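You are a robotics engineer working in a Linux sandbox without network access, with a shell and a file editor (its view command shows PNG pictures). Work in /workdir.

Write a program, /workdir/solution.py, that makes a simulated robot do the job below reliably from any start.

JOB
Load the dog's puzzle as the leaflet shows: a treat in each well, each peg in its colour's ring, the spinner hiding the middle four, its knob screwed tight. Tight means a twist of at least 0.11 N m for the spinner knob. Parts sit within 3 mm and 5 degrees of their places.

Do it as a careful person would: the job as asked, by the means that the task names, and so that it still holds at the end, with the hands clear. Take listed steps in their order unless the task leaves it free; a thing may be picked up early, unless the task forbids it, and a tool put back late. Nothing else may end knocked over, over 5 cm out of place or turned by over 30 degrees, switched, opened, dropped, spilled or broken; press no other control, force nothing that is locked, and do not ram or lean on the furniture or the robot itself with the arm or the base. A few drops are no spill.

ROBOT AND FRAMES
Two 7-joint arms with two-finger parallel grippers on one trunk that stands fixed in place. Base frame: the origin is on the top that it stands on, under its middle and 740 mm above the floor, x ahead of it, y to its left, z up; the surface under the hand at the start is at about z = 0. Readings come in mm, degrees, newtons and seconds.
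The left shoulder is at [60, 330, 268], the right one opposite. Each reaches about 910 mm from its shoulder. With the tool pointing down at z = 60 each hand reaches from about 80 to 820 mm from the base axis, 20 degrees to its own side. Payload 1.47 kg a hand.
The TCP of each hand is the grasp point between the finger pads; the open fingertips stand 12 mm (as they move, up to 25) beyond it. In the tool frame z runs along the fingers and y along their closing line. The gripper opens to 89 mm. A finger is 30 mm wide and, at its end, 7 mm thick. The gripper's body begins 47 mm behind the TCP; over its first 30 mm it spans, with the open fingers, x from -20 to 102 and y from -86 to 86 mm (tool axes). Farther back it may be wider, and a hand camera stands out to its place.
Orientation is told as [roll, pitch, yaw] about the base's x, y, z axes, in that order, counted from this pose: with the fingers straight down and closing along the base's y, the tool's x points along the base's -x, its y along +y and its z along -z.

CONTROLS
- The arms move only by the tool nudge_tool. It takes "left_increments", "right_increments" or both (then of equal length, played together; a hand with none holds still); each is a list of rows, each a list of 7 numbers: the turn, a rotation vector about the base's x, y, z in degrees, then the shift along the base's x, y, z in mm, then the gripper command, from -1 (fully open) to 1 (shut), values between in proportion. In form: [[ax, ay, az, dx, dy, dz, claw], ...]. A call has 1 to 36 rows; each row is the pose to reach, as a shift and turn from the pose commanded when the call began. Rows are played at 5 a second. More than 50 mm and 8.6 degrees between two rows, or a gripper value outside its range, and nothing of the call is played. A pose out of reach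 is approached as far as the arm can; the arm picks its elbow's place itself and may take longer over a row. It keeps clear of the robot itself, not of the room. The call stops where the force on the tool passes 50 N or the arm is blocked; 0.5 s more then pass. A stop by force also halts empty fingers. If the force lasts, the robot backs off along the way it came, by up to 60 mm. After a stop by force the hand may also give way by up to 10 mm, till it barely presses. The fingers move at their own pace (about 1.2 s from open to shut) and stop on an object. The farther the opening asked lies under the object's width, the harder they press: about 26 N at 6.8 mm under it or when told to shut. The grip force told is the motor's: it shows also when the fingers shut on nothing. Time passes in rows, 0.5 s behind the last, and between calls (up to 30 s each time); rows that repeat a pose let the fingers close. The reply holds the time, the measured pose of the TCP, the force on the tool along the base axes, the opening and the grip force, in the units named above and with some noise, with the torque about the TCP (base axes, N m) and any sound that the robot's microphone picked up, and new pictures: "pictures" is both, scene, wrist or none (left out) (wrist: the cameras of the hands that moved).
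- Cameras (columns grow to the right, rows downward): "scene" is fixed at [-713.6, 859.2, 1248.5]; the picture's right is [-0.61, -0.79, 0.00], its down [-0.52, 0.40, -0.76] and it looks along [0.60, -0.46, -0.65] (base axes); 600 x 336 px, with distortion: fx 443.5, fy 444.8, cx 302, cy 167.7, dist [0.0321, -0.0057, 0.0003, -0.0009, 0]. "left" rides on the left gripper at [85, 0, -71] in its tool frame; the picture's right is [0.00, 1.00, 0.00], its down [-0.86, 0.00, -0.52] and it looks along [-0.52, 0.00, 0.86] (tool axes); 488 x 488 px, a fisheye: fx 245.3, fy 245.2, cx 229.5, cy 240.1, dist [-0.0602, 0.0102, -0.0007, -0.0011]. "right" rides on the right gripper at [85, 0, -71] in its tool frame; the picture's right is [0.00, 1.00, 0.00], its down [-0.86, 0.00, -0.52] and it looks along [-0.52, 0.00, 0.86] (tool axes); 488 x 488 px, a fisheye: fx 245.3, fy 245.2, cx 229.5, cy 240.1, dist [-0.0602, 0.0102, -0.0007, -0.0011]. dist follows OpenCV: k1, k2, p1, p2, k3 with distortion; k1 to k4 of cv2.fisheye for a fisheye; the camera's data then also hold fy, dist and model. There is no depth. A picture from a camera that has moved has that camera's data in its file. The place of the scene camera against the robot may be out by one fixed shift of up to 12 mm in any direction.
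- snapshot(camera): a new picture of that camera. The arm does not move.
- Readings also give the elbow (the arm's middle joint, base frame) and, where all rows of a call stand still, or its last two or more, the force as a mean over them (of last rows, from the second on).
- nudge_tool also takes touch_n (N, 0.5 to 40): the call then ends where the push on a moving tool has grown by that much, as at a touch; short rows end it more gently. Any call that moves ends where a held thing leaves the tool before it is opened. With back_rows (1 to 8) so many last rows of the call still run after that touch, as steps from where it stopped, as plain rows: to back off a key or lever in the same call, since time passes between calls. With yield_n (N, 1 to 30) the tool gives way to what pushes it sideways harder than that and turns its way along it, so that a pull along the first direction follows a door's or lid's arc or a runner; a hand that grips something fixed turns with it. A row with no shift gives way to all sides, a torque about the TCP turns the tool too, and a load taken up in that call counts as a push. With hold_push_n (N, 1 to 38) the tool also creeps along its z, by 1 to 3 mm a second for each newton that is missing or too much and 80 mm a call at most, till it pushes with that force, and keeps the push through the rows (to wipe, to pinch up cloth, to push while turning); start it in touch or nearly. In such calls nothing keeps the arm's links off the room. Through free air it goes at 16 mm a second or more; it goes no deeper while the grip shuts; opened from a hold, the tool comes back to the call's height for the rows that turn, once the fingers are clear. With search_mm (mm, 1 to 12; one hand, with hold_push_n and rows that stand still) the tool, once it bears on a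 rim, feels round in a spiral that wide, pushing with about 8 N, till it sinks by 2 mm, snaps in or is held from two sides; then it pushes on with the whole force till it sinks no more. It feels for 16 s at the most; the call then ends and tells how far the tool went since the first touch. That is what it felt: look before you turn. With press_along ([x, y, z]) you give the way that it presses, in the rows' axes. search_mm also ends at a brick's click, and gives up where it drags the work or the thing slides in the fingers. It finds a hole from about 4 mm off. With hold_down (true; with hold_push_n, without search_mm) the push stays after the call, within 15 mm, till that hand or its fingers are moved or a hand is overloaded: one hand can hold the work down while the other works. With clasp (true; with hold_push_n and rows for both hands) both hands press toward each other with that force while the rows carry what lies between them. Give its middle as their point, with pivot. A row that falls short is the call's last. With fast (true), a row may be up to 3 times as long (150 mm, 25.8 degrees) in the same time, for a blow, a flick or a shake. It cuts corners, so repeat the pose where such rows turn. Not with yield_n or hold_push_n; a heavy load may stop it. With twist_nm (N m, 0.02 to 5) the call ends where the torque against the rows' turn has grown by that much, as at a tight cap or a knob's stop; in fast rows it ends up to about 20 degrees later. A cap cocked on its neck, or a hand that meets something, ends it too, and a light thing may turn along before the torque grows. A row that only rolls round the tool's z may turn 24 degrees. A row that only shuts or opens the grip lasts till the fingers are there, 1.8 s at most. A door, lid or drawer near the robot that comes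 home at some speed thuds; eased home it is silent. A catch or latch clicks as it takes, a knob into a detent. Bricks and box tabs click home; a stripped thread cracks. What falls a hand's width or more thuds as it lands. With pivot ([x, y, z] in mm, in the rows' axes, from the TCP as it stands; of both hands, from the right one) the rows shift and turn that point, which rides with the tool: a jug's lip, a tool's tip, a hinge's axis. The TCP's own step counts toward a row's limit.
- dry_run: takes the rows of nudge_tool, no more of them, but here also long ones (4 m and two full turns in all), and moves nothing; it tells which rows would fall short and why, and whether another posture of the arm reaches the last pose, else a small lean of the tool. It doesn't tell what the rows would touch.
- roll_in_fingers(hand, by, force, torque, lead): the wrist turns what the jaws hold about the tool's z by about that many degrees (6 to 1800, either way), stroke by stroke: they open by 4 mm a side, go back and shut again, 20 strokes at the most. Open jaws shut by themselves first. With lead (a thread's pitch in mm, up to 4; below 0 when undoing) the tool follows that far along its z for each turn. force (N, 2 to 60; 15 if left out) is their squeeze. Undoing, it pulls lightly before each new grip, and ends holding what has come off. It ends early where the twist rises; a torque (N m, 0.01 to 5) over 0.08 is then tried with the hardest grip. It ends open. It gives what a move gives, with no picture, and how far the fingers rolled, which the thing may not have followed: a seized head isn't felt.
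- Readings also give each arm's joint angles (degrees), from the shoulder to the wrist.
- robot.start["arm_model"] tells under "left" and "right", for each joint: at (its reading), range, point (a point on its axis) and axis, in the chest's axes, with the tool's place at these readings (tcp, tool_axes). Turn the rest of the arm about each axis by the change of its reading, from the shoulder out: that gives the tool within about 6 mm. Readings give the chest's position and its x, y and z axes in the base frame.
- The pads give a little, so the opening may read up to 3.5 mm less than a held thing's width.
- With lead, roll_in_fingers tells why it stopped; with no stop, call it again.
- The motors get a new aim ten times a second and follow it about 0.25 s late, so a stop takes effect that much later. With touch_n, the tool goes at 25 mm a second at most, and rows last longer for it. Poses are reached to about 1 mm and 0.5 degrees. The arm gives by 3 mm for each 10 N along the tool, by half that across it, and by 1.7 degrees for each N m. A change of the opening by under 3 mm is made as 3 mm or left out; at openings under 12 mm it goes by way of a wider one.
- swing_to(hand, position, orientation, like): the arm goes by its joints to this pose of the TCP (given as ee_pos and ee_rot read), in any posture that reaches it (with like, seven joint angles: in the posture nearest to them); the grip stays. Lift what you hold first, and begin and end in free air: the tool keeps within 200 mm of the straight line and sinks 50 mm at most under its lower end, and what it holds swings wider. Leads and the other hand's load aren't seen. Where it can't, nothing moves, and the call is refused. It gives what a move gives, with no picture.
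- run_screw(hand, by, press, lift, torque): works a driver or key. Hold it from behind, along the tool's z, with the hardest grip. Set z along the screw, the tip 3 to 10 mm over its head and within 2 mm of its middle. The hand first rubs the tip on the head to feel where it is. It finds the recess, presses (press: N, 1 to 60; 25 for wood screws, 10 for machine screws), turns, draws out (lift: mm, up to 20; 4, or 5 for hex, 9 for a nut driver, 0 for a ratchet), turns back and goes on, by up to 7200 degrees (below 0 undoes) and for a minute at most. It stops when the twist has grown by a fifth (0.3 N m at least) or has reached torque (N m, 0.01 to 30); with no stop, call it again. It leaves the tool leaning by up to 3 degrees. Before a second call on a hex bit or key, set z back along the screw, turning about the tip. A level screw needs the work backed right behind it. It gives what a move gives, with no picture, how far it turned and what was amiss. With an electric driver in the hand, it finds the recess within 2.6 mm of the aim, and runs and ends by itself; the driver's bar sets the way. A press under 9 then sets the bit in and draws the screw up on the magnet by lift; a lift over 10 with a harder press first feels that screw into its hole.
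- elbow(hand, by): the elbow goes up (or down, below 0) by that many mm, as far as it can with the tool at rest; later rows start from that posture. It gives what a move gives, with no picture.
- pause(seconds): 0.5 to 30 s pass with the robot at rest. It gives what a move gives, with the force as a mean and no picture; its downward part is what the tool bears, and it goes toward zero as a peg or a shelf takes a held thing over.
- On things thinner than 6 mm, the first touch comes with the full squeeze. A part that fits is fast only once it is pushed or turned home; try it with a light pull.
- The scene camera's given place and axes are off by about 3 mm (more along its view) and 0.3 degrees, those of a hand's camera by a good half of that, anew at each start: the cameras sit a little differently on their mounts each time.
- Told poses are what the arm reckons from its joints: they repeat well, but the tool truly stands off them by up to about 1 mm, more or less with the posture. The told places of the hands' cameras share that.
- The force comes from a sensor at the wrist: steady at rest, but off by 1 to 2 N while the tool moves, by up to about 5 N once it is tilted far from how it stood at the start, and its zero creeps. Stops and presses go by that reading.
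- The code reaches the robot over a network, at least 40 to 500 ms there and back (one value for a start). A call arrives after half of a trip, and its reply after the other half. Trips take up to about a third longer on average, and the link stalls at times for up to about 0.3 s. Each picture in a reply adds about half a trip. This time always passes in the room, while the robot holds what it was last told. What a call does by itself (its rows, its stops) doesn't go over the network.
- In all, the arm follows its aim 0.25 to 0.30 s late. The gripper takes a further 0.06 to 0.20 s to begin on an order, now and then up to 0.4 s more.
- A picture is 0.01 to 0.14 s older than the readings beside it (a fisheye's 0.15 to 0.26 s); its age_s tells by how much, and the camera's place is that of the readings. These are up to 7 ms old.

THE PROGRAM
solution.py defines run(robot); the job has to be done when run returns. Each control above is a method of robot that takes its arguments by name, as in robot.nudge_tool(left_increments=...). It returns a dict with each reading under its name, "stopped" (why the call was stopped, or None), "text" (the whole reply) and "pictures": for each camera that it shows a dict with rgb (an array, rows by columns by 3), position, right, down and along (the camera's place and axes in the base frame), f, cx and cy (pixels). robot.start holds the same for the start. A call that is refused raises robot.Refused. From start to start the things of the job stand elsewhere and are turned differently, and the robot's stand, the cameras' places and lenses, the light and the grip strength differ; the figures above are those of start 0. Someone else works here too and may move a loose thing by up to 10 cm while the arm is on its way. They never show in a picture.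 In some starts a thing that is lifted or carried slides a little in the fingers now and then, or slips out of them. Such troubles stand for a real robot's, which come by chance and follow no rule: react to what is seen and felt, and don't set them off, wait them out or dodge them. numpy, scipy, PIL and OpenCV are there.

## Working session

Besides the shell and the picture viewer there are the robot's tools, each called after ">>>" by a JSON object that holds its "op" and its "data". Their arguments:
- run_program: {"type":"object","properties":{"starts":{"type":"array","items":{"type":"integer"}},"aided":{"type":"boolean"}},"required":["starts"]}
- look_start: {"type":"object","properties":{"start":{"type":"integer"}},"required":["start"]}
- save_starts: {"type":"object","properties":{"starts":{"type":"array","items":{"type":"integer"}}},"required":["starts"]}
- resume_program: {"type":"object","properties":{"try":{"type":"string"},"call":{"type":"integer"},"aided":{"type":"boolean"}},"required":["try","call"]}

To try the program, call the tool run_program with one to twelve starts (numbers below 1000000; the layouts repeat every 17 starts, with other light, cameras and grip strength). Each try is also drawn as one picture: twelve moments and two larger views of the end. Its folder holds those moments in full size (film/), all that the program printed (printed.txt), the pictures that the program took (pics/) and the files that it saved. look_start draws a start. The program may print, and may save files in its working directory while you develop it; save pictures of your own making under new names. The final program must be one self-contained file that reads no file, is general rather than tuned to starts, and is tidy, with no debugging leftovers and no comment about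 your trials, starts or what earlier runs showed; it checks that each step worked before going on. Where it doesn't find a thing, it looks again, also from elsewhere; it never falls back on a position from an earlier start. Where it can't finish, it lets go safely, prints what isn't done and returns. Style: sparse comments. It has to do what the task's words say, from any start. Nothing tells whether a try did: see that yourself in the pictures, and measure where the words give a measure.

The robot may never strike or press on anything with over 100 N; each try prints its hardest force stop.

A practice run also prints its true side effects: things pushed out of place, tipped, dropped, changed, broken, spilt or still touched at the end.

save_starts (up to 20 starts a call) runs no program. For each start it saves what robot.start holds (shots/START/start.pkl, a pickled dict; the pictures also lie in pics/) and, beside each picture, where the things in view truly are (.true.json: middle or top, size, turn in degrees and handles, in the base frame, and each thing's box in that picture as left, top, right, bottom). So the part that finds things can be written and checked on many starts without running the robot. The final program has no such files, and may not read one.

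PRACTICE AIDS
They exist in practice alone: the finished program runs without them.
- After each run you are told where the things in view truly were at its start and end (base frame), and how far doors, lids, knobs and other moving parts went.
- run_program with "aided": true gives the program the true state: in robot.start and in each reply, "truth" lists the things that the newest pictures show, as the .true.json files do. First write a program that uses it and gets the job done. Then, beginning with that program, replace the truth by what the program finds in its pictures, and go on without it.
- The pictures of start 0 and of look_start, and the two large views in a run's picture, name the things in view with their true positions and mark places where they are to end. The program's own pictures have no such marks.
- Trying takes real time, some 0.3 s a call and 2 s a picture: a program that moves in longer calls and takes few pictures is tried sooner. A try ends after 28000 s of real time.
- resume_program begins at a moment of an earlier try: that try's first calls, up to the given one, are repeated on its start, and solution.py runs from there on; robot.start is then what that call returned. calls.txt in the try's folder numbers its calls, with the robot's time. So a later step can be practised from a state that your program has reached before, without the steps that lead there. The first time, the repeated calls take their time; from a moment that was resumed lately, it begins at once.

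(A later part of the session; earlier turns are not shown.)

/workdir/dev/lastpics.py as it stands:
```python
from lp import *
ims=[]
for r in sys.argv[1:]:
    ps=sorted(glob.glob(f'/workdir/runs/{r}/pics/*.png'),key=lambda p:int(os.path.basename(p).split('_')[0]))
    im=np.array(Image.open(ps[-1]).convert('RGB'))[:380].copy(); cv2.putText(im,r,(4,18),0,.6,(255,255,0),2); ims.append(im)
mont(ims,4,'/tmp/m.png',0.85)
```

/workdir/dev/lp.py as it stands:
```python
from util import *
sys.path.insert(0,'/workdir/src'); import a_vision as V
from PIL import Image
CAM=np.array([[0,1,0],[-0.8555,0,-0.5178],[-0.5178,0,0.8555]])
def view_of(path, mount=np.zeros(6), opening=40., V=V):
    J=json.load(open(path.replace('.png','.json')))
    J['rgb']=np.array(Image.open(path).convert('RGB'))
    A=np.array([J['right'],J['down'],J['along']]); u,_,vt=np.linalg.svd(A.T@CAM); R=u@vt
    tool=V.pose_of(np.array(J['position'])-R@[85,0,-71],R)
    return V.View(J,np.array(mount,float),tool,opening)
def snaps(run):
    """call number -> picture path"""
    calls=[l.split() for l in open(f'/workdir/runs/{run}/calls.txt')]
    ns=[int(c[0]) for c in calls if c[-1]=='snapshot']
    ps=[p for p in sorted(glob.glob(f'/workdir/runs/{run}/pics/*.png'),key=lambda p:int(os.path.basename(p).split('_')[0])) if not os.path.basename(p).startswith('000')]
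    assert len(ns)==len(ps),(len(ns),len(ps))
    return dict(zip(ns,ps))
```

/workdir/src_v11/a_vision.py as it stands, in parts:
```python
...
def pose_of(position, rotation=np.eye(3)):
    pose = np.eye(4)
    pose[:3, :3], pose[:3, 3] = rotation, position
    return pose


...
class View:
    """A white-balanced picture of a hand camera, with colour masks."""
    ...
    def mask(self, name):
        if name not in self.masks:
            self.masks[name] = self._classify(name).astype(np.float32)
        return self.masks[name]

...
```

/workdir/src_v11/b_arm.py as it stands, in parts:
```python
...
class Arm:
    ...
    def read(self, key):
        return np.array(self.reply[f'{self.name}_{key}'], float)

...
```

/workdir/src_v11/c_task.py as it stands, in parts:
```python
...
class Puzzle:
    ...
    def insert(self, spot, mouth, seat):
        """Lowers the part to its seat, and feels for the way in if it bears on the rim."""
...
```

>>> {"op": "run_program", "data": {"starts": [91,92,93,94,95,96,97,98,99,202,203,204]}}

```text
start 91: the program ran to its end; ended at 705 s after 390 calls; force stops 0; side effects: none; picture: runs/043_start91/film.png
truly, at the start (base frame, mm): dog puzzle board middle [269.0, 19.0, 39.0], turned 80.0 degrees; dog treat middle [251.0, 483.0, 12.0], turned -105.0 degrees; dog treat middle [233.0, 430.0, 12.0], turned -105.0 degrees; dog treat middle [223.0, 373.0, 12.0], turned -105.0 degrees; dog treat middle [204.0, 317.0, 12.0], turned -105.0 degrees; dog treat middle [307.0, 466.0, 12.0], turned -105.0 degrees; dog treat middle [290.0, 414.0, 12.0], turned -105.0 degrees; dog treat middle [278.0, 360.0, 12.0], turned -105.0 degrees; dog treat middle [261.0, 304.0, 12.0], turned -105.0 degrees; puzzle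 peg middle [319.0, -372.0, 26.0], turned 144.0 degrees; puzzle peg middle [529.0, -209.0, 26.0], turned 116.0 degrees; puzzle peg middle [365.0, -229.0, 26.0], turned 111.0 degrees; puzzle peg middle [465.0, -79.0, 26.0], turned 95.0 degrees; clover spinner middle [468.0, 369.0, 14.0], turned 69.0 degrees; spinner knob middle [389.0, -316.0, 10.0], turned -171.0 degrees; treat tin middle [256.0, 393.0, 5.0], turned -105.0 degrees
truly, at the end (base frame, mm): dog puzzle board middle [269.0, 18.0, 39.0], turned 79.0 degrees; dog treat middle [238.0, 139.0, 16.0], turned -124.0 degrees; dog treat middle [299.0, -103.0, 16.0], turned -1.0 degrees; puzzle peg middle [197.0, -83.0, 52.0], turned -61.0 degrees; puzzle peg middle [239.0, 139.0, 52.0], turned -29.0 degrees; puzzle peg middle [299.0, -102.0, 52.0], turned 57.0 degrees; puzzle peg middle [341.0, 120.0, 52.0], turned 23.0 degrees; clover spinner middle [269.0, 18.0, 50.0], turned -11.0 degrees; spinner knob middle [269.0, 18.0, 75.0], turned -108.0 degrees; treat tin middle [256.0, 393.0, 5.0], turned -105.0 degrees; can of pet food middle [705.0, -505.0, 55.0], turned -115.0 degrees
Retrying: not where it was
Retrying: it is not in the fingers
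The puzzle is loaded.

start 92: the program ran to its end; ended at 724 s after 373 calls; force stops 0; side effects: none; picture: runs/043_start92/film.png
truly, at the start (base frame, mm): dog puzzle board middle [364.0, -245.0, 39.0], turned -20.0 degrees; dog treat middle [248.0, 157.0, 12.0], turned -119.0 degrees; dog treat middle [218.0, 111.0, 12.0], turned -119.0 degrees; dog treat middle [193.0, 59.0, 12.0], turned -119.0 degrees; dog treat middle [160.0, 9.0, 12.0], turned -119.0 degrees; dog treat middle [298.0, 127.0, 12.0], turned -119.0 degrees; dog treat middle [268.0, 81.0, 12.0], turned -119.0 degrees; dog treat middle [243.0, 31.0, 12.0], turned -119.0 degrees; dog treat middle [212.0, -18.0, 12.0], turned -119.0 degrees; puzzle peg middle [480.0, -439.0, 26.0], turned -158.0 degrees; puzzle peg middle [131.0, -565.0, 26.0], turned -4.0 degrees; puzzle peg middle [329.0, -462.0, 26.0], turned -98.0 degrees; puzzle peg middle [241.0, -522.0, 26.0], turned -138.0 degrees; clover spinner middle [515.0, 71.0, 14.0], turned -133.0 degrees; spinner knob middle [231.0, -591.0, 10.0], turned -150.0 degrees; leaflet middle [674.0, -309.0, 133.0], turned -88.0 degrees
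truly, at the end (base frame, mm): dog puzzle board middle [364.0, -245.0, 39.0], turned -20.0 degrees; dog treat middle [277.0, -158.0, 16.0], turned 128.0 degrees; dog treat middle [241.0, -257.0, 16.0], turned 77.0 degrees; dog treat middle [487.0, -234.0, 16.0], turned -159.0 degrees; dog treat middle [323.0, -265.0, 16.0], turned 119.0 degrees; dog treat middle [453.0, -333.0, 16.0], turned 51.0 degrees; dog treat middle [344.0, -205.0, 16.0], turned -123.0 degrees; dog treat middle [405.0, -226.0, 16.0], turned 170.0 degrees; dog treat middle [384.0, -287.0, 16.0], turned 58.0 degrees; puzzle peg middle [276.0, -159.0, 52.0], turned 55.0 degrees; puzzle peg middle [488.0, -235.0, 52.0], turned -37.0 degrees; puzzle peg middle [241.0, -257.0, 52.0], turned 78.0 degrees; puzzle peg middle [453.0, -333.0, 52.0], turned -151.0 degrees; clover spinner middle [365.0, -245.0, 50.0], turned -110.0 degrees; spinner knob middle [364.0, -245.0, 75.0], turned 13.0 degrees; fruit hopper middle [260.0, 675.0, 23.0], turned -90.0 degrees
Retrying: not where it was
Retrying: it is not in the fingers
The puzzle is loaded.

start 93: the program ran to its end; ended at 692 s after 355 calls; force stops 0; side effects: none; picture: runs/043_start93/film.png
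truly, at the start (base frame, mm): dog puzzle board middle [352.0, 10.0, 39.0], turned -170.0 degrees; dog treat middle [301.0, 478.0, 12.0], turned -123.0 degrees; dog treat middle [268.0, 434.0, 12.0], turned -123.0 degrees; dog treat middle [239.0, 384.0, 12.0], turned -123.0 degrees; dog treat middle [204.0, 336.0, 12.0], turned -123.0 degrees; dog treat middle [348.0, 445.0, 12.0], turned -123.0 degrees; dog treat middle [316.0, 401.0, 12.0], turned -123.0 degrees; dog treat middle [288.0, 353.0, 12.0], turned -123.0 degrees; dog treat middle [254.0, 306.0, 12.0], turned -123.0 degrees; puzzle peg middle [361.0, -342.0, 26.0], turned -42.0 degrees; puzzle peg middle [239.0, -167.0, 26.0], turned -55.0 degrees; puzzle peg middle [308.0, -250.0, 26.0], turned 14.0 degrees; puzzle peg middle [381.0, -211.0, 26.0], turned -72.0 degrees; clover spinner middle [495.0, 304.0, 14.0], turned 6.0 degrees; spinner knob middle [168.0, -225.0, 10.0], turned 66.0 degrees; leaflet middle [651.0, 6.0, 133.0], turned -85.0 degrees
truly, at the end (base frame, mm): dog puzzle board middle [352.0, 10.0, 39.0], turned -170.0 degrees; dog treat middle [455.0, 81.0, 16.0], turned 61.0 degrees; dog treat middle [250.0, -62.0, 16.0], turned -82.0 degrees; puzzle peg middle [472.0, -22.0, 52.0], turned 138.0 degrees; puzzle peg middle [250.0, -61.0, 52.0], turned 157.0 degrees; puzzle peg middle [455.0, 80.0, 52.0], turned 43.0 degrees; puzzle peg middle [231.0, 41.0, 52.0], turned -122.0 degrees; clover spinner middle [352.0, 10.0, 50.0], turned -80.0 degrees; spinner knob middle [352.0, 10.0, 75.0], turned 161.0 degrees; treat tin middle [277.0, 392.0, 5.0], turned -123.0 degrees; can of pet food middle [705.0, -505.0, 55.0], turned -115.0 degrees
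The puzzle is loaded.

start 94: the program ran to its end; ended at 627 s after 351 calls; force stops 0; side effects: none; picture: runs/043_start94/film.png
truly, at the start (base frame, mm): dog puzzle board middle [333.0, -15.0, 39.0], turned -95.0 degrees; dog treat middle [317.0, 446.0, 12.0], turned -115.0 degrees; dog treat middle [290.0, 398.0, 12.0], turned -115.0 degrees; dog treat middle [270.0, 344.0, 12.0], turned -115.0 degrees; dog treat middle [241.0, 291.0, 12.0], turned -115.0 degrees; dog treat middle [369.0, 420.0, 12.0], turned -115.0 degrees; dog treat middle [343.0, 371.0, 12.0], turned -115.0 degrees; dog treat middle [322.0, 320.0, 12.0], turned -115.0 degrees; dog treat middle [295.0, 268.0, 12.0], turned -115.0 degrees; puzzle peg middle [422.0, -256.0, 26.0], turned -172.0 degrees; puzzle peg middle [252.0, -238.0, 26.0], turned 44.0 degrees; puzzle peg middle [320.0, -406.0, 26.0], turned -54.0 degrees; puzzle peg middle [504.0, -159.0, 26.0], turned -132.0 degrees; clover spinner middle [535.0, 376.0, 14.0], turned 177.0 degrees; spinner knob middle [528.0, -296.0, 10.0], turned 5.0 degrees; treat tin middle [306.0, 357.0, 5.0], turned -115.0 degrees
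truly, at the end (base frame, mm): dog puzzle board middle [333.0, -15.0, 39.0], turned -95.0 degrees; dog treat middle [272.0, -123.0, 16.0], turned 72.0 degrees; dog treat middle [395.0, 92.0, 16.0], turned 107.0 degrees; dog treat middle [292.0, 101.0, 16.0], turned -141.0 degrees; puzzle peg middle [395.0, 93.0, 52.0], turned -63.0 degrees; puzzle peg middle [375.0, -133.0, 52.0], turned 136.0 degrees; puzzle peg middle [291.0, 102.0, 52.0], turned -116.0 degrees; puzzle peg middle [271.0, -123.0, 52.0], turned 7.0 degrees; clover spinner middle [333.0, -15.0, 50.0], turned 85.0 degrees; spinner knob middle [333.0, -15.0, 75.0], turned 33.0 degrees; treat tin middle [306.0, 357.0, 5.0], turned -115.0 degrees; dog lead middle [695.0, 476.0, 11.0], turned -75.0 degrees; can of pet food middle [705.0, -555.0, 55.0], turned -115.0 degrees
Retrying: not where it was
The puzzle is loaded.

start 95: the program ran to its end; ended at 631 s after 339 calls; force stops 0; side effects: none; picture: runs/043_start95/film.png
truly, at the start (base frame, mm): dog puzzle board middle [340.0, 35.0, 39.0], turned -90.0 degrees; dog treat middle [289.0, 419.0, 12.0], turned -88.0 degrees; dog treat middle [286.0, 364.0, 12.0], turned -88.0 degrees; dog treat middle [292.0, 307.0, 12.0], turned -88.0 degrees; dog treat middle [290.0, 247.0, 12.0], turned -88.0 degrees; dog treat middle [346.0, 419.0, 12.0], turned -88.0 degrees; dog treat middle [345.0, 364.0, 12.0], turned -88.0 degrees; dog treat middle [349.0, 309.0, 12.0], turned -88.0 degrees; dog treat middle [349.0, 251.0, 12.0], turned -88.0 degrees; puzzle peg middle [133.0, -84.0, 26.0], turned 169.0 degrees; puzzle peg middle [152.0, 0.0, 26.0], turned -46.0 degrees; puzzle peg middle [328.0, -184.0, 26.0], turned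 -9.0 degrees; puzzle peg middle [507.0, 54.0, 26.0], turned -38.0 degrees; clover spinner middle [510.0, 316.0, 14.0], turned -85.0 degrees; spinner knob middle [511.0, -98.0, 10.0], turned 38.0 degrees; treat tin middle [318.0, 335.0, 5.0], turned -88.0 degrees
truly, at the end (base frame, mm): dog puzzle board middle [340.0, 35.0, 39.0], turned -90.0 degrees; puzzle peg middle [393.0, 148.0, 52.0], turned 0.0 degrees; puzzle peg middle [392.0, -78.0, 52.0], turned 118.0 degrees; puzzle peg middle [288.0, 149.0, 52.0], turned -105.0 degrees; puzzle peg middle [288.0, -78.0, 52.0], turned -68.0 degrees; clover spinner middle [340.0, 35.0, 50.0], turned -90.0 degrees; spinner knob middle [340.0, 35.0, 75.0], turned 72.0 degrees; treat tin middle [318.0, 335.0, 5.0], turned -88.0 degrees; can of pet food middle [705.0, -505.0, 55.0], turned -115.0 degrees
Retrying: it is not in the fingers
The puzzle is loaded.

start 96: the program ran to its end; ended at 629 s after 348 calls; force stops 0; side effects: none; picture: runs/043_start96/film.png
truly, at the start (base frame, mm): dog puzzle board middle [345.0, -256.0, 39.0], turned -91.0 degrees; dog treat middle [134.0, 121.0, 12.0], turned -62.0 degrees; dog treat middle [157.0, 71.0, 12.0], turned -62.0 degrees; dog treat middle [188.0, 22.0, 12.0], turned -62.0 degrees; dog treat middle [213.0, -32.0, 12.0], turned -62.0 degrees; dog treat middle [186.0, 147.0, 12.0], turned -62.0 degrees; dog treat middle [209.0, 97.0, 12.0], turned -62.0 degrees; dog treat middle [238.0, 50.0, 12.0], turned -62.0 degrees; dog treat middle [263.0, -2.0, 12.0], turned -62.0 degrees; puzzle peg middle [426.0, -542.0, 26.0], turned -6.0 degrees; puzzle peg middle [310.0, -481.0, 26.0], turned -131.0 degrees; puzzle peg middle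 [164.0, -261.0, 26.0], turned -141.0 degrees; puzzle peg middle [514.0, -233.0, 26.0], turned 37.0 degrees; clover spinner middle [540.0, 54.0, 14.0], turned -179.0 degrees; spinner knob middle [539.0, -369.0, 10.0], turned 145.0 degrees; leaflet middle [684.0, -265.0, 133.0], turned -90.0 degrees
truly, at the end (base frame, mm): dog puzzle board middle [345.0, -256.0, 39.0], turned -91.0 degrees; dog treat middle [295.0, -143.0, 16.0], turned -109.0 degrees; dog treat middle [395.0, -370.0, 16.0], turned 86.0 degrees; dog treat middle [377.0, -224.0, 16.0], turned -114.0 degrees; dog treat middle [312.0, -288.0, 16.0], turned 173.0 degrees; dog treat middle [398.0, -144.0, 16.0], turned -51.0 degrees; dog treat middle [291.0, -368.0, 16.0], turned -143.0 degrees; dog treat middle [313.0, -223.0, 16.0], turned 148.0 degrees; dog treat middle [377.0, -289.0, 16.0], turned -52.0 degrees; puzzle peg middle [398.0, -144.0, 52.0], turned -147.0 degrees; puzzle peg middle [396.0, -370.0, 52.0], turned 34.0 degrees; puzzle peg middle [295.0, -142.0, 52.0], turned 128.0 degrees; puzzle peg middle [292.0, -369.0, 52.0], turned -45.0 degrees; clover spinner middle [345.0, -256.0, 50.0], turned 179.0 degrees; spinner knob middle [345.0, -256.0, 75.0], turned -59.0 degrees; fruit hopper middle [260.0, 675.0, 23.0], turned -90.0 degrees
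The puzzle is loaded.

start 97: the program ran to its end; ended at 724 s after 387 calls; force stops 0; side effects: none; picture: runs/043_start97/film.png
truly, at the start (base frame, mm): dog puzzle board middle [290.0, 35.0, 39.0], turned -90.0 degrees; dog treat middle [169.0, 480.0, 12.0], turned -76.0 degrees; dog treat middle [179.0, 426.0, 12.0], turned -76.0 degrees; dog treat middle [197.0, 371.0, 12.0], turned -76.0 degrees; dog treat middle [207.0, 312.0, 12.0], turned -76.0 degrees; dog treat middle [226.0, 493.0, 12.0], turned -76.0 degrees; dog treat middle [236.0, 439.0, 12.0], turned -76.0 degrees; dog treat middle [252.0, 386.0, 12.0], turned -76.0 degrees; dog treat middle [264.0, 329.0, 12.0], turned -76.0 degrees; puzzle peg middle [305.0, -198.0, 26.0], turned 96.0 degrees; puzzle peg middle [328.0, -321.0, 26.0], turned 162.0 degrees; puzzle peg middle [87.0, -109.0, 26.0], turned -99.0 degrees; puzzle peg middle [457.0, -45.0, 26.0], turned 173.0 degrees; clover spinner middle [429.0, 332.0, 14.0], turned -117.0 degrees; spinner knob middle [116.0, -8.0, 10.0], turned -120.0 degrees; leaflet middle [634.0, 35.0, 133.0], turned -90.0 degrees
truly, at the end (base frame, mm): dog puzzle board middle [289.0, 35.0, 39.0], turned -90.0 degrees; dog treat middle [342.0, 148.0, 16.0], turned -174.0 degrees; puzzle peg middle [341.0, 148.0, 52.0], turned -173.0 degrees; puzzle peg middle [342.0, -78.0, 52.0], turned 143.0 degrees; puzzle peg middle [237.0, 147.0, 52.0], turned 152.0 degrees; puzzle peg middle [238.0, -79.0, 52.0], turned -90.0 degrees; clover spinner middle [290.0, 35.0, 50.0], turned -180.0 degrees; spinner knob middle [289.0, 35.0, 75.0], turned 4.0 degrees; treat tin middle [216.0, 404.0, 5.0], turned -76.0 degrees; can of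 pet food middle [655.0, -505.0, 55.0], turned -115.0 degrees; dog lead middle [645.0, 526.0, 11.0], turned -75.0 degrees; can of pet food middle [685.0, -395.0, 55.0], turned -80.0 degrees
The puzzle is loaded.

start 98: the program ran to its end; ended at 739 s after 352 calls; force stops 0; side effects: none; picture: runs/043_start98/film.png
truly, at the start (base frame, mm): dog puzzle board middle [275.0, -14.0, 39.0], turned -93.0 degrees; dog treat middle [214.0, 414.0, 12.0], turned -81.0 degrees; dog treat middle [218.0, 359.0, 12.0], turned -81.0 degrees; dog treat middle [231.0, 302.0, 12.0], turned -81.0 degrees; dog treat middle [236.0, 243.0, 12.0], turned -81.0 degrees; dog treat middle [271.0, 421.0, 12.0], turned -81.0 degrees; dog treat middle [276.0, 366.0, 12.0], turned -81.0 degrees; dog treat middle [287.0, 312.0, 12.0], turned -81.0 degrees; dog treat middle [294.0, 254.0, 12.0], turned -81.0 degrees; puzzle peg middle [300.0, -352.0, 26.0], turned 140.0 degrees; puzzle peg middle [143.0, -223.0, 26.0], turned 21.0 degrees; puzzle peg middle [487.0, -87.0, 26.0], turned -72.0 degrees; puzzle peg middle [486.0, 10.0, 26.0], turned 176.0 degrees; clover spinner middle [493.0, 381.0, 14.0], turned 73.0 degrees; spinner knob middle [422.0, -243.0, 10.0], turned 24.0 degrees; treat tin middle [253.0, 334.0, 5.0], turned -81.0 degrees
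truly, at the end (base frame, mm): dog puzzle board middle [274.0, -14.0, 39.0], turned -93.0 degrees; dog treat middle [333.0, 97.0, 16.0], turned 173.0 degrees; puzzle peg middle [333.0, 97.0, 52.0], turned -157.0 degrees; puzzle peg middle [321.0, -129.0, 52.0], turned 83.0 degrees; puzzle peg middle [228.0, 102.0, 52.0], turned 139.0 degrees; puzzle peg middle [217.0, -124.0, 52.0], turned -78.0 degrees; clover spinner middle [275.0, -14.0, 50.0], turned -3.0 degrees; spinner knob middle [274.0, -14.0, 75.0], turned 83.0 degrees; can of pet food middle [705.0, -505.0, 55.0], turned -115.0 degrees
The puzzle is loaded.

start 99: the program ran to its end; ended at 800 s after 398 calls; force stops 0; side effects: none; picture: runs/043_start99/film.png
truly, at the start (base frame, mm): dog puzzle board middle [313.0, 28.0, 39.0], turned -17.0 degrees; dog treat middle [249.0, 465.0, 12.0], turned -101.0 degrees; dog treat middle [235.0, 412.0, 12.0], turned -101.0 degrees; dog treat middle [228.0, 354.0, 12.0], turned -101.0 degrees; dog treat middle [213.0, 297.0, 12.0], turned -101.0 degrees; dog treat middle [306.0, 452.0, 12.0], turned -101.0 degrees; dog treat middle [292.0, 399.0, 12.0], turned -101.0 degrees; dog treat middle [284.0, 344.0, 12.0], turned -101.0 degrees; dog treat middle [271.0, 288.0, 12.0], turned -101.0 degrees; puzzle peg middle [457.0, -228.0, 26.0], turned -85.0 degrees; puzzle peg middle [180.0, -193.0, 26.0], turned -146.0 degrees; puzzle peg middle [305.0, -248.0, 26.0], turned -153.0 degrees; puzzle peg middle [88.0, -235.0, 26.0], turned 124.0 degrees; clover spinner middle [461.0, 405.0, 14.0], turned 114.0 degrees; spinner knob middle [282.0, -394.0, 10.0], turned 95.0 degrees; leaflet middle [632.0, -52.0, 133.0], turned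 -85.0 degrees
truly, at the end (base frame, mm): dog puzzle board middle [313.0, 28.0, 39.0], turned -17.0 degrees; dog treat middle [435.0, 44.0, 16.0], turned 99.0 degrees; dog treat middle [188.0, 11.0, 16.0], turned -114.0 degrees; dog treat middle [220.0, 112.0, 16.0], turned -172.0 degrees; puzzle peg middle [221.0, 111.0, 52.0], turned 101.0 degrees; puzzle peg middle [437.0, 44.0, 52.0], turned 6.0 degrees; puzzle peg middle [189.0, 13.0, 52.0], turned 128.0 degrees; puzzle peg middle [404.0, -55.0, 52.0], turned 160.0 degrees; clover spinner middle [312.0, 28.0, 50.0], turned 72.0 degrees; spinner knob middle [313.0, 28.0, 75.0], turned 173.0 degrees; treat tin middle [259.0, 376.0, 5.0], turned -101.0 degrees; can of pet food middle [705.0, -505.0, 55.0], turned -115.0 degrees
The puzzle is loaded.

start 202: the program ran to its end; ended at 678 s after 373 calls; force stops 0; side effects: none; picture: runs/043_start202/film.png
truly, at the start (base frame, mm): dog puzzle board middle [386.0, 58.0, 39.0], turned -14.0 degrees; dog treat middle [267.0, 443.0, 12.0], turned -110.0 degrees; dog treat middle [245.0, 392.0, 12.0], turned -110.0 degrees; dog treat middle [229.0, 336.0, 12.0], turned -110.0 degrees; dog treat middle [206.0, 282.0, 12.0], turned -110.0 degrees; dog treat middle [321.0, 422.0, 12.0], turned -110.0 degrees; dog treat middle [300.0, 371.0, 12.0], turned -110.0 degrees; dog treat middle [284.0, 318.0, 12.0], turned -110.0 degrees; dog treat middle [262.0, 264.0, 12.0], turned -110.0 degrees; puzzle peg middle [531.0, -308.0, 26.0], turned 81.0 degrees; puzzle peg middle [360.0, -177.0, 26.0], turned -35.0 degrees; puzzle peg middle [444.0, -189.0, 26.0], turned 44.0 degrees; puzzle peg middle [227.0, -234.0, 26.0], turned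 -60.0 degrees; clover spinner middle [461.0, 280.0, 14.0], turned 17.0 degrees; spinner knob middle [492.0, -119.0, 10.0], turned 62.0 degrees; treat tin middle [264.0, 353.0, 5.0], turned -110.0 degrees
truly, at the end (base frame, mm): dog puzzle board middle [386.0, 58.0, 39.0], turned -14.0 degrees; dog treat middle [289.0, 135.0, 16.0], turned -164.0 degrees; puzzle peg middle [288.0, 135.0, 52.0], turned -97.0 degrees; puzzle peg middle [508.0, 82.0, 52.0], turned 176.0 degrees; puzzle peg middle [263.0, 35.0, 52.0], turned -138.0 degrees; puzzle peg middle [484.0, -20.0, 52.0], turned -146.0 degrees; clover spinner middle [386.0, 58.0, 50.0], turned -13.0 degrees; spinner knob middle [386.0, 58.0, 75.0], turned -140.0 degrees; treat tin middle [264.0, 353.0, 5.0], turned -110.0 degrees; can of pet food middle [705.0, -505.0, 55.0], turned -115.0 degrees
Retrying: not where it was
The puzzle is loaded.

start 203: the program ran to its end; ended at 670 s after 348 calls; force stops 0; side effects: none; picture: runs/043_start203/film.png
truly, at the start (base frame, mm): dog puzzle board middle [280.0, 40.0, 39.0], turned 82.0 degrees; dog treat middle [258.0, 456.0, 12.0], turned -113.0 degrees; dog treat middle [232.0, 407.0, 12.0], turned -113.0 degrees; dog treat middle [213.0, 352.0, 12.0], turned -113.0 degrees; dog treat middle [186.0, 299.0, 12.0], turned -113.0 degrees; dog treat middle [310.0, 431.0, 12.0], turned -113.0 degrees; dog treat middle [285.0, 382.0, 12.0], turned -113.0 degrees; dog treat middle [266.0, 330.0, 12.0], turned -113.0 degrees; dog treat middle [241.0, 278.0, 12.0], turned -113.0 degrees; puzzle peg middle [419.0, -420.0, 26.0], turned -78.0 degrees; puzzle peg middle [491.0, -24.0, 26.0], turned -146.0 degrees; puzzle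 peg middle [461.0, -130.0, 26.0], turned 121.0 degrees; puzzle peg middle [343.0, -392.0, 26.0], turned 40.0 degrees; clover spinner middle [502.0, 360.0, 14.0], turned 120.0 degrees; spinner knob middle [361.0, -287.0, 10.0], turned 151.0 degrees; leaflet middle [656.0, 15.0, 133.0], turned -95.0 degrees
truly, at the end (base frame, mm): dog puzzle board middle [280.0, 40.0, 39.0], turned 82.0 degrees; dog treat middle [212.0, -63.0, 16.0], turned -122.0 degrees; dog treat middle [347.0, 144.0, 16.0], turned 132.0 degrees; dog treat middle [245.0, 158.0, 16.0], turned -122.0 degrees; puzzle peg middle [213.0, -64.0, 52.0], turned 86.0 degrees; puzzle peg middle [244.0, 159.0, 52.0], turned 37.0 degrees; puzzle peg middle [315.0, -80.0, 52.0], turned 69.0 degrees; puzzle peg middle [347.0, 144.0, 52.0], turned 111.0 degrees; clover spinner middle [280.0, 39.0, 50.0], turned 82.0 degrees; spinner knob middle [280.0, 40.0, 75.0], turned -139.0 degrees; treat tin middle [249.0, 366.0, 5.0], turned -113.0 degrees; can of pet food middle [705.0, -505.0, 55.0], turned -115.0 degrees
The puzzle is loaded.

start 204: the program ran to its end; ended at 743 s after 397 calls; force stops 0; side effects: none; picture: runs/043_start204/film.png
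truly, at the start (base frame, mm): dog puzzle board middle [252.0, 41.0, 39.0], turned -49.0 degrees; dog treat middle [284.0, 495.0, 12.0], turned -109.0 degrees; dog treat middle [262.0, 444.0, 12.0], turned -109.0 degrees; dog treat middle [247.0, 389.0, 12.0], turned -109.0 degrees; dog treat middle [224.0, 334.0, 12.0], turned -109.0 degrees; dog treat middle [338.0, 474.0, 12.0], turned -109.0 degrees; dog treat middle [317.0, 424.0, 12.0], turned -109.0 degrees; dog treat middle [301.0, 370.0, 12.0], turned -109.0 degrees; dog treat middle [280.0, 316.0, 12.0], turned -109.0 degrees; puzzle peg middle [464.0, -251.0, 26.0], turned 29.0 degrees; puzzle peg middle [452.0, -402.0, 26.0], turned 115.0 degrees; puzzle peg middle [484.0, -85.0, 26.0], turned -34.0 degrees; puzzle peg middle [278.0, -251.0, 26.0], turned 19.0 degrees; clover spinner middle [599.0, 267.0, 14.0], turned -105.0 degrees; spinner knob middle [113.0, -229.0, 10.0], turned 98.0 degrees; leaflet middle [651.0, -55.0, 133.0], turned -84.0 degrees
truly, at the end (base frame, mm): dog puzzle board middle [252.0, 41.0, 39.0], turned -49.0 degrees; dog treat middle [140.0, 91.0, 16.0], turned -139.0 degrees; dog treat middle [218.0, 160.0, 16.0], turned -176.0 degrees; puzzle peg middle [366.0, -10.0, 52.0], turned 131.0 degrees; puzzle peg middle [287.0, -78.0, 52.0], turned -33.0 degrees; clover spinner middle [253.0, 41.0, 50.0], turned -139.0 degrees; spinner knob middle [252.0, 41.0, 75.0], turned -135.0 degrees; treat tin middle [281.0, 405.0, 5.0], turned -109.0 degrees; can of pet food middle [705.0, -505.0, 55.0], turned -115.0 degrees
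The puzzle is loaded.
```

```bash
cd /workdir/dev; python3 lastpics.py $(cd ../runs; ls -d 043_*); cat > midpics.py <<'E'
import sys,glob,re,json,cv2,numpy as np
tiles=[]
for r in sys.argv[1:]:
    fs=sorted([f for f in glob.glob(f'/workdir/runs/{r}/pics/*.png') if 'scene' not in f], key=lambda s:int(re.findall(r'/(\d+)_[a-z]+\.png',s)[0]))
    st=[]
    for f in fs:
        im=cv2.imread(f); h=cv2.cvtColor(im,cv2.COLOR_BGR2HSV)
        o=((h[...,0]>5)&(h[...,0]<14)&(h[...,1]>165)&(h[...,2]>170)).mean(); w=((h[...,0]>=13)&(h[...,0]<24)&(h[...,1]>60)&(h[...,1]<160)&(h[...,2]>130)).mean()
        st.append((o,w,json.load(open(f[:-3]+'json'))['position'][2]))
    k=next(i for i,s in enumerate(st) if s[0]>0.07 and s[2]<150)
    j=max(i for i in range(k) if st[i][1]>0.2 and st[i][2]>185 and st[i][0]<0.02)
    im=cv2.resize(cv2.imread(fs[j])[:380],(390,304)); cv2.putText(im,r,(3,14),0,0.5,(0,255,255),1); tiles.append(im)
while len(tiles)%4: tiles.append(0*tiles[0])
cv2.imwrite('/tmp/mid.png',np.vstack([np.hstack(tiles[i:i+4]) for i in range(0,len(tiles),4)]))
E
python3 midpics.py $(cd ../runs; ls -d 043_*); ls ../runs/043_start91
```

```text
calls.txt
film
film.png
pics
printed.txt
solution.pyTraceback (most recent call last):
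  File "/workdir/dev/midpics.py", line 10, in <module>
    k=next(i for i,s in enumerate(st) if s[0]>0.07 and s[2]<150)
StopIteration
```

View /tmp/m.png

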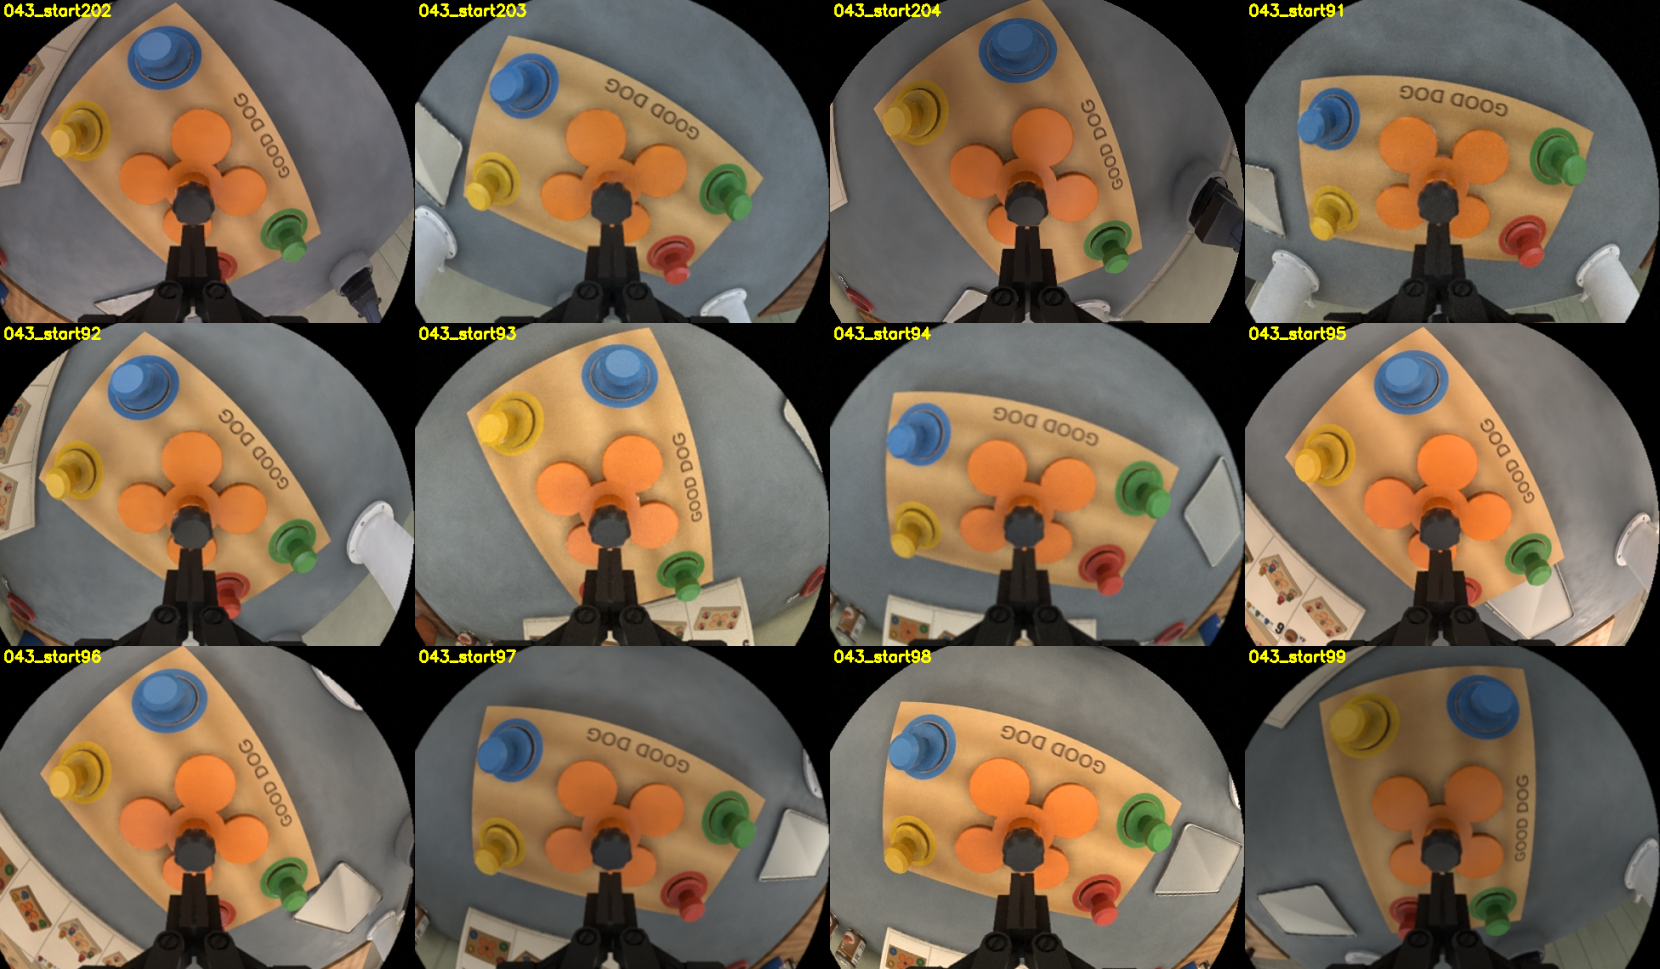

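View /tmp/mid.png

```text
The path /tmp/mid.png does not exist. Please provide a valid path.
```

```bash
cd /workdir/dev; python3 - <<'E'
s=open('midpics.py').read()
s=s.replace("(h[...,1]>165)&(h[...,2]>170)","(h[...,1]>150)&(h[...,2]>120)").replace("(h[...,0]<14)","(h[...,0]<15)")
s=s.replace("    k=next(i for i,s in enumerate(st) if s[0]>0.07 and s[2]<150)\n","    top=max(s[0] for s in st); k=next(i for i,s in enumerate(st) if s[0]>0.5*top)\n")
s=s.replace("st[i][1]>0.2 and st[i][2]>185 and st[i][0]<0.02","st[i][1]>0.12 and st[i][2]>185 and st[i][0]<0.2*top")
open('midpics.py','w').write(s)
E
python3 midpics.py $(cd ../runs; ls -d 043_*); python3 - <<'E'
import glob,re,cv2,numpy as np
t=[]
for r in ('043_start204','043_start93'):
    fs=sorted([f for f in glob.glob(f'/workdir/runs/{r}/pics/*.png') if 'scene' not in f], key=lambda s:int(re.findall(r'/(\d+)_[a-z]+\.png',s)[0]))
    t.append(cv2.resize(cv2.imread(fs[-2])[:380],(390,304)))
m=cv2.imread('/tmp/mid.png'); cv2.imwrite('/tmp/mid.png',np.vstack([m,np.hstack(t+[0*t[0]]*2)]))
E
```

```text
Traceback (most recent call last):
  File "/workdir/dev/midpics.py", line 11, in <module>
    j=max(i for i in range(k) if st[i][1]>0.12 and st[i][2]>185 and st[i][0]<0.2*top)
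ValueError: max() iterable argument is empty
[ WARN:0@0.023] global loadsave.cpp:275 findDecoder imread_('/tmp/mid.png'): can't open/read file: check file path/integrity
Traceback (most recent call last):
  File "<stdin>", line 6, in <module>
ValueError: all the input arrays must have same number of dimensions, but the array at index 0 has 2 dimension(s) and the array at index 1 has 3 dimension(s)
```

View /tmp/mid.png

```text
The path /tmp/mid.png does not exist. Please provide a valid path.
```

```bash
cd /workdir/dev; cat > midpics.py <<'E'
import sys,glob,re,json,cv2,numpy as np
sys.path.insert(0,'/workdir'); import final_v11 as S
tiles=[]
def pics(r): return sorted([f for f in glob.glob(f'/workdir/runs/{r}/pics/*.png') if 'scene' not in f], key=lambda s:int(re.findall(r'/(\d+)_[a-z]+\.png',s)[0]))
def tile(f,r):
    im=cv2.resize(cv2.imread(f)[:380],(390,304)); cv2.putText(im,r,(3,14),0,0.5,(0,255,255),1); tiles.append(im)
for r in sys.argv[1:]:
    if r.endswith('+'): tile(pics(r[:-1])[-2],r); continue
    st=[]; fs=pics(r)
    for f in fs:
        d=json.load(open(f[:-3]+'json')); d['rgb']=cv2.imread(f)[...,::-1].copy(); d.setdefault('f',d.get('fx'))
        dn,al=np.array(d['down']),np.array(d['along']); R=np.array([-.86*dn-.52*al,d['right'],-.52*dn+.86*al]).T
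        v=S.View(d,np.zeros(6),S.pose_of(np.array(d['position'])-R@S.CAMERA_IN_TOOL,R),40)
        st.append((v.mask('orange').mean(),v.mask('wood').mean(),d['position'][2]))
        if st[-1][0]>0.05: break
    tile(fs[max(i for i in range(len(st)-1) if st[i][1]>0.15 and st[i][2]>185)],r)
while len(tiles)%4: tiles.append(0*tiles[0])
cv2.imwrite('/tmp/mid.png',np.vstack([np.hstack(tiles[i:i+4]) for i in range(0,len(tiles),4)]))
E
python3 midpics.py $(cd ../runs; ls -d 043_*) 043_start204+ 043_start93+; ls -la /tmp/mid.png
```

```text
-rw-r--r-- 1 agent agent 2416070 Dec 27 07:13 /tmp/mid.png
```

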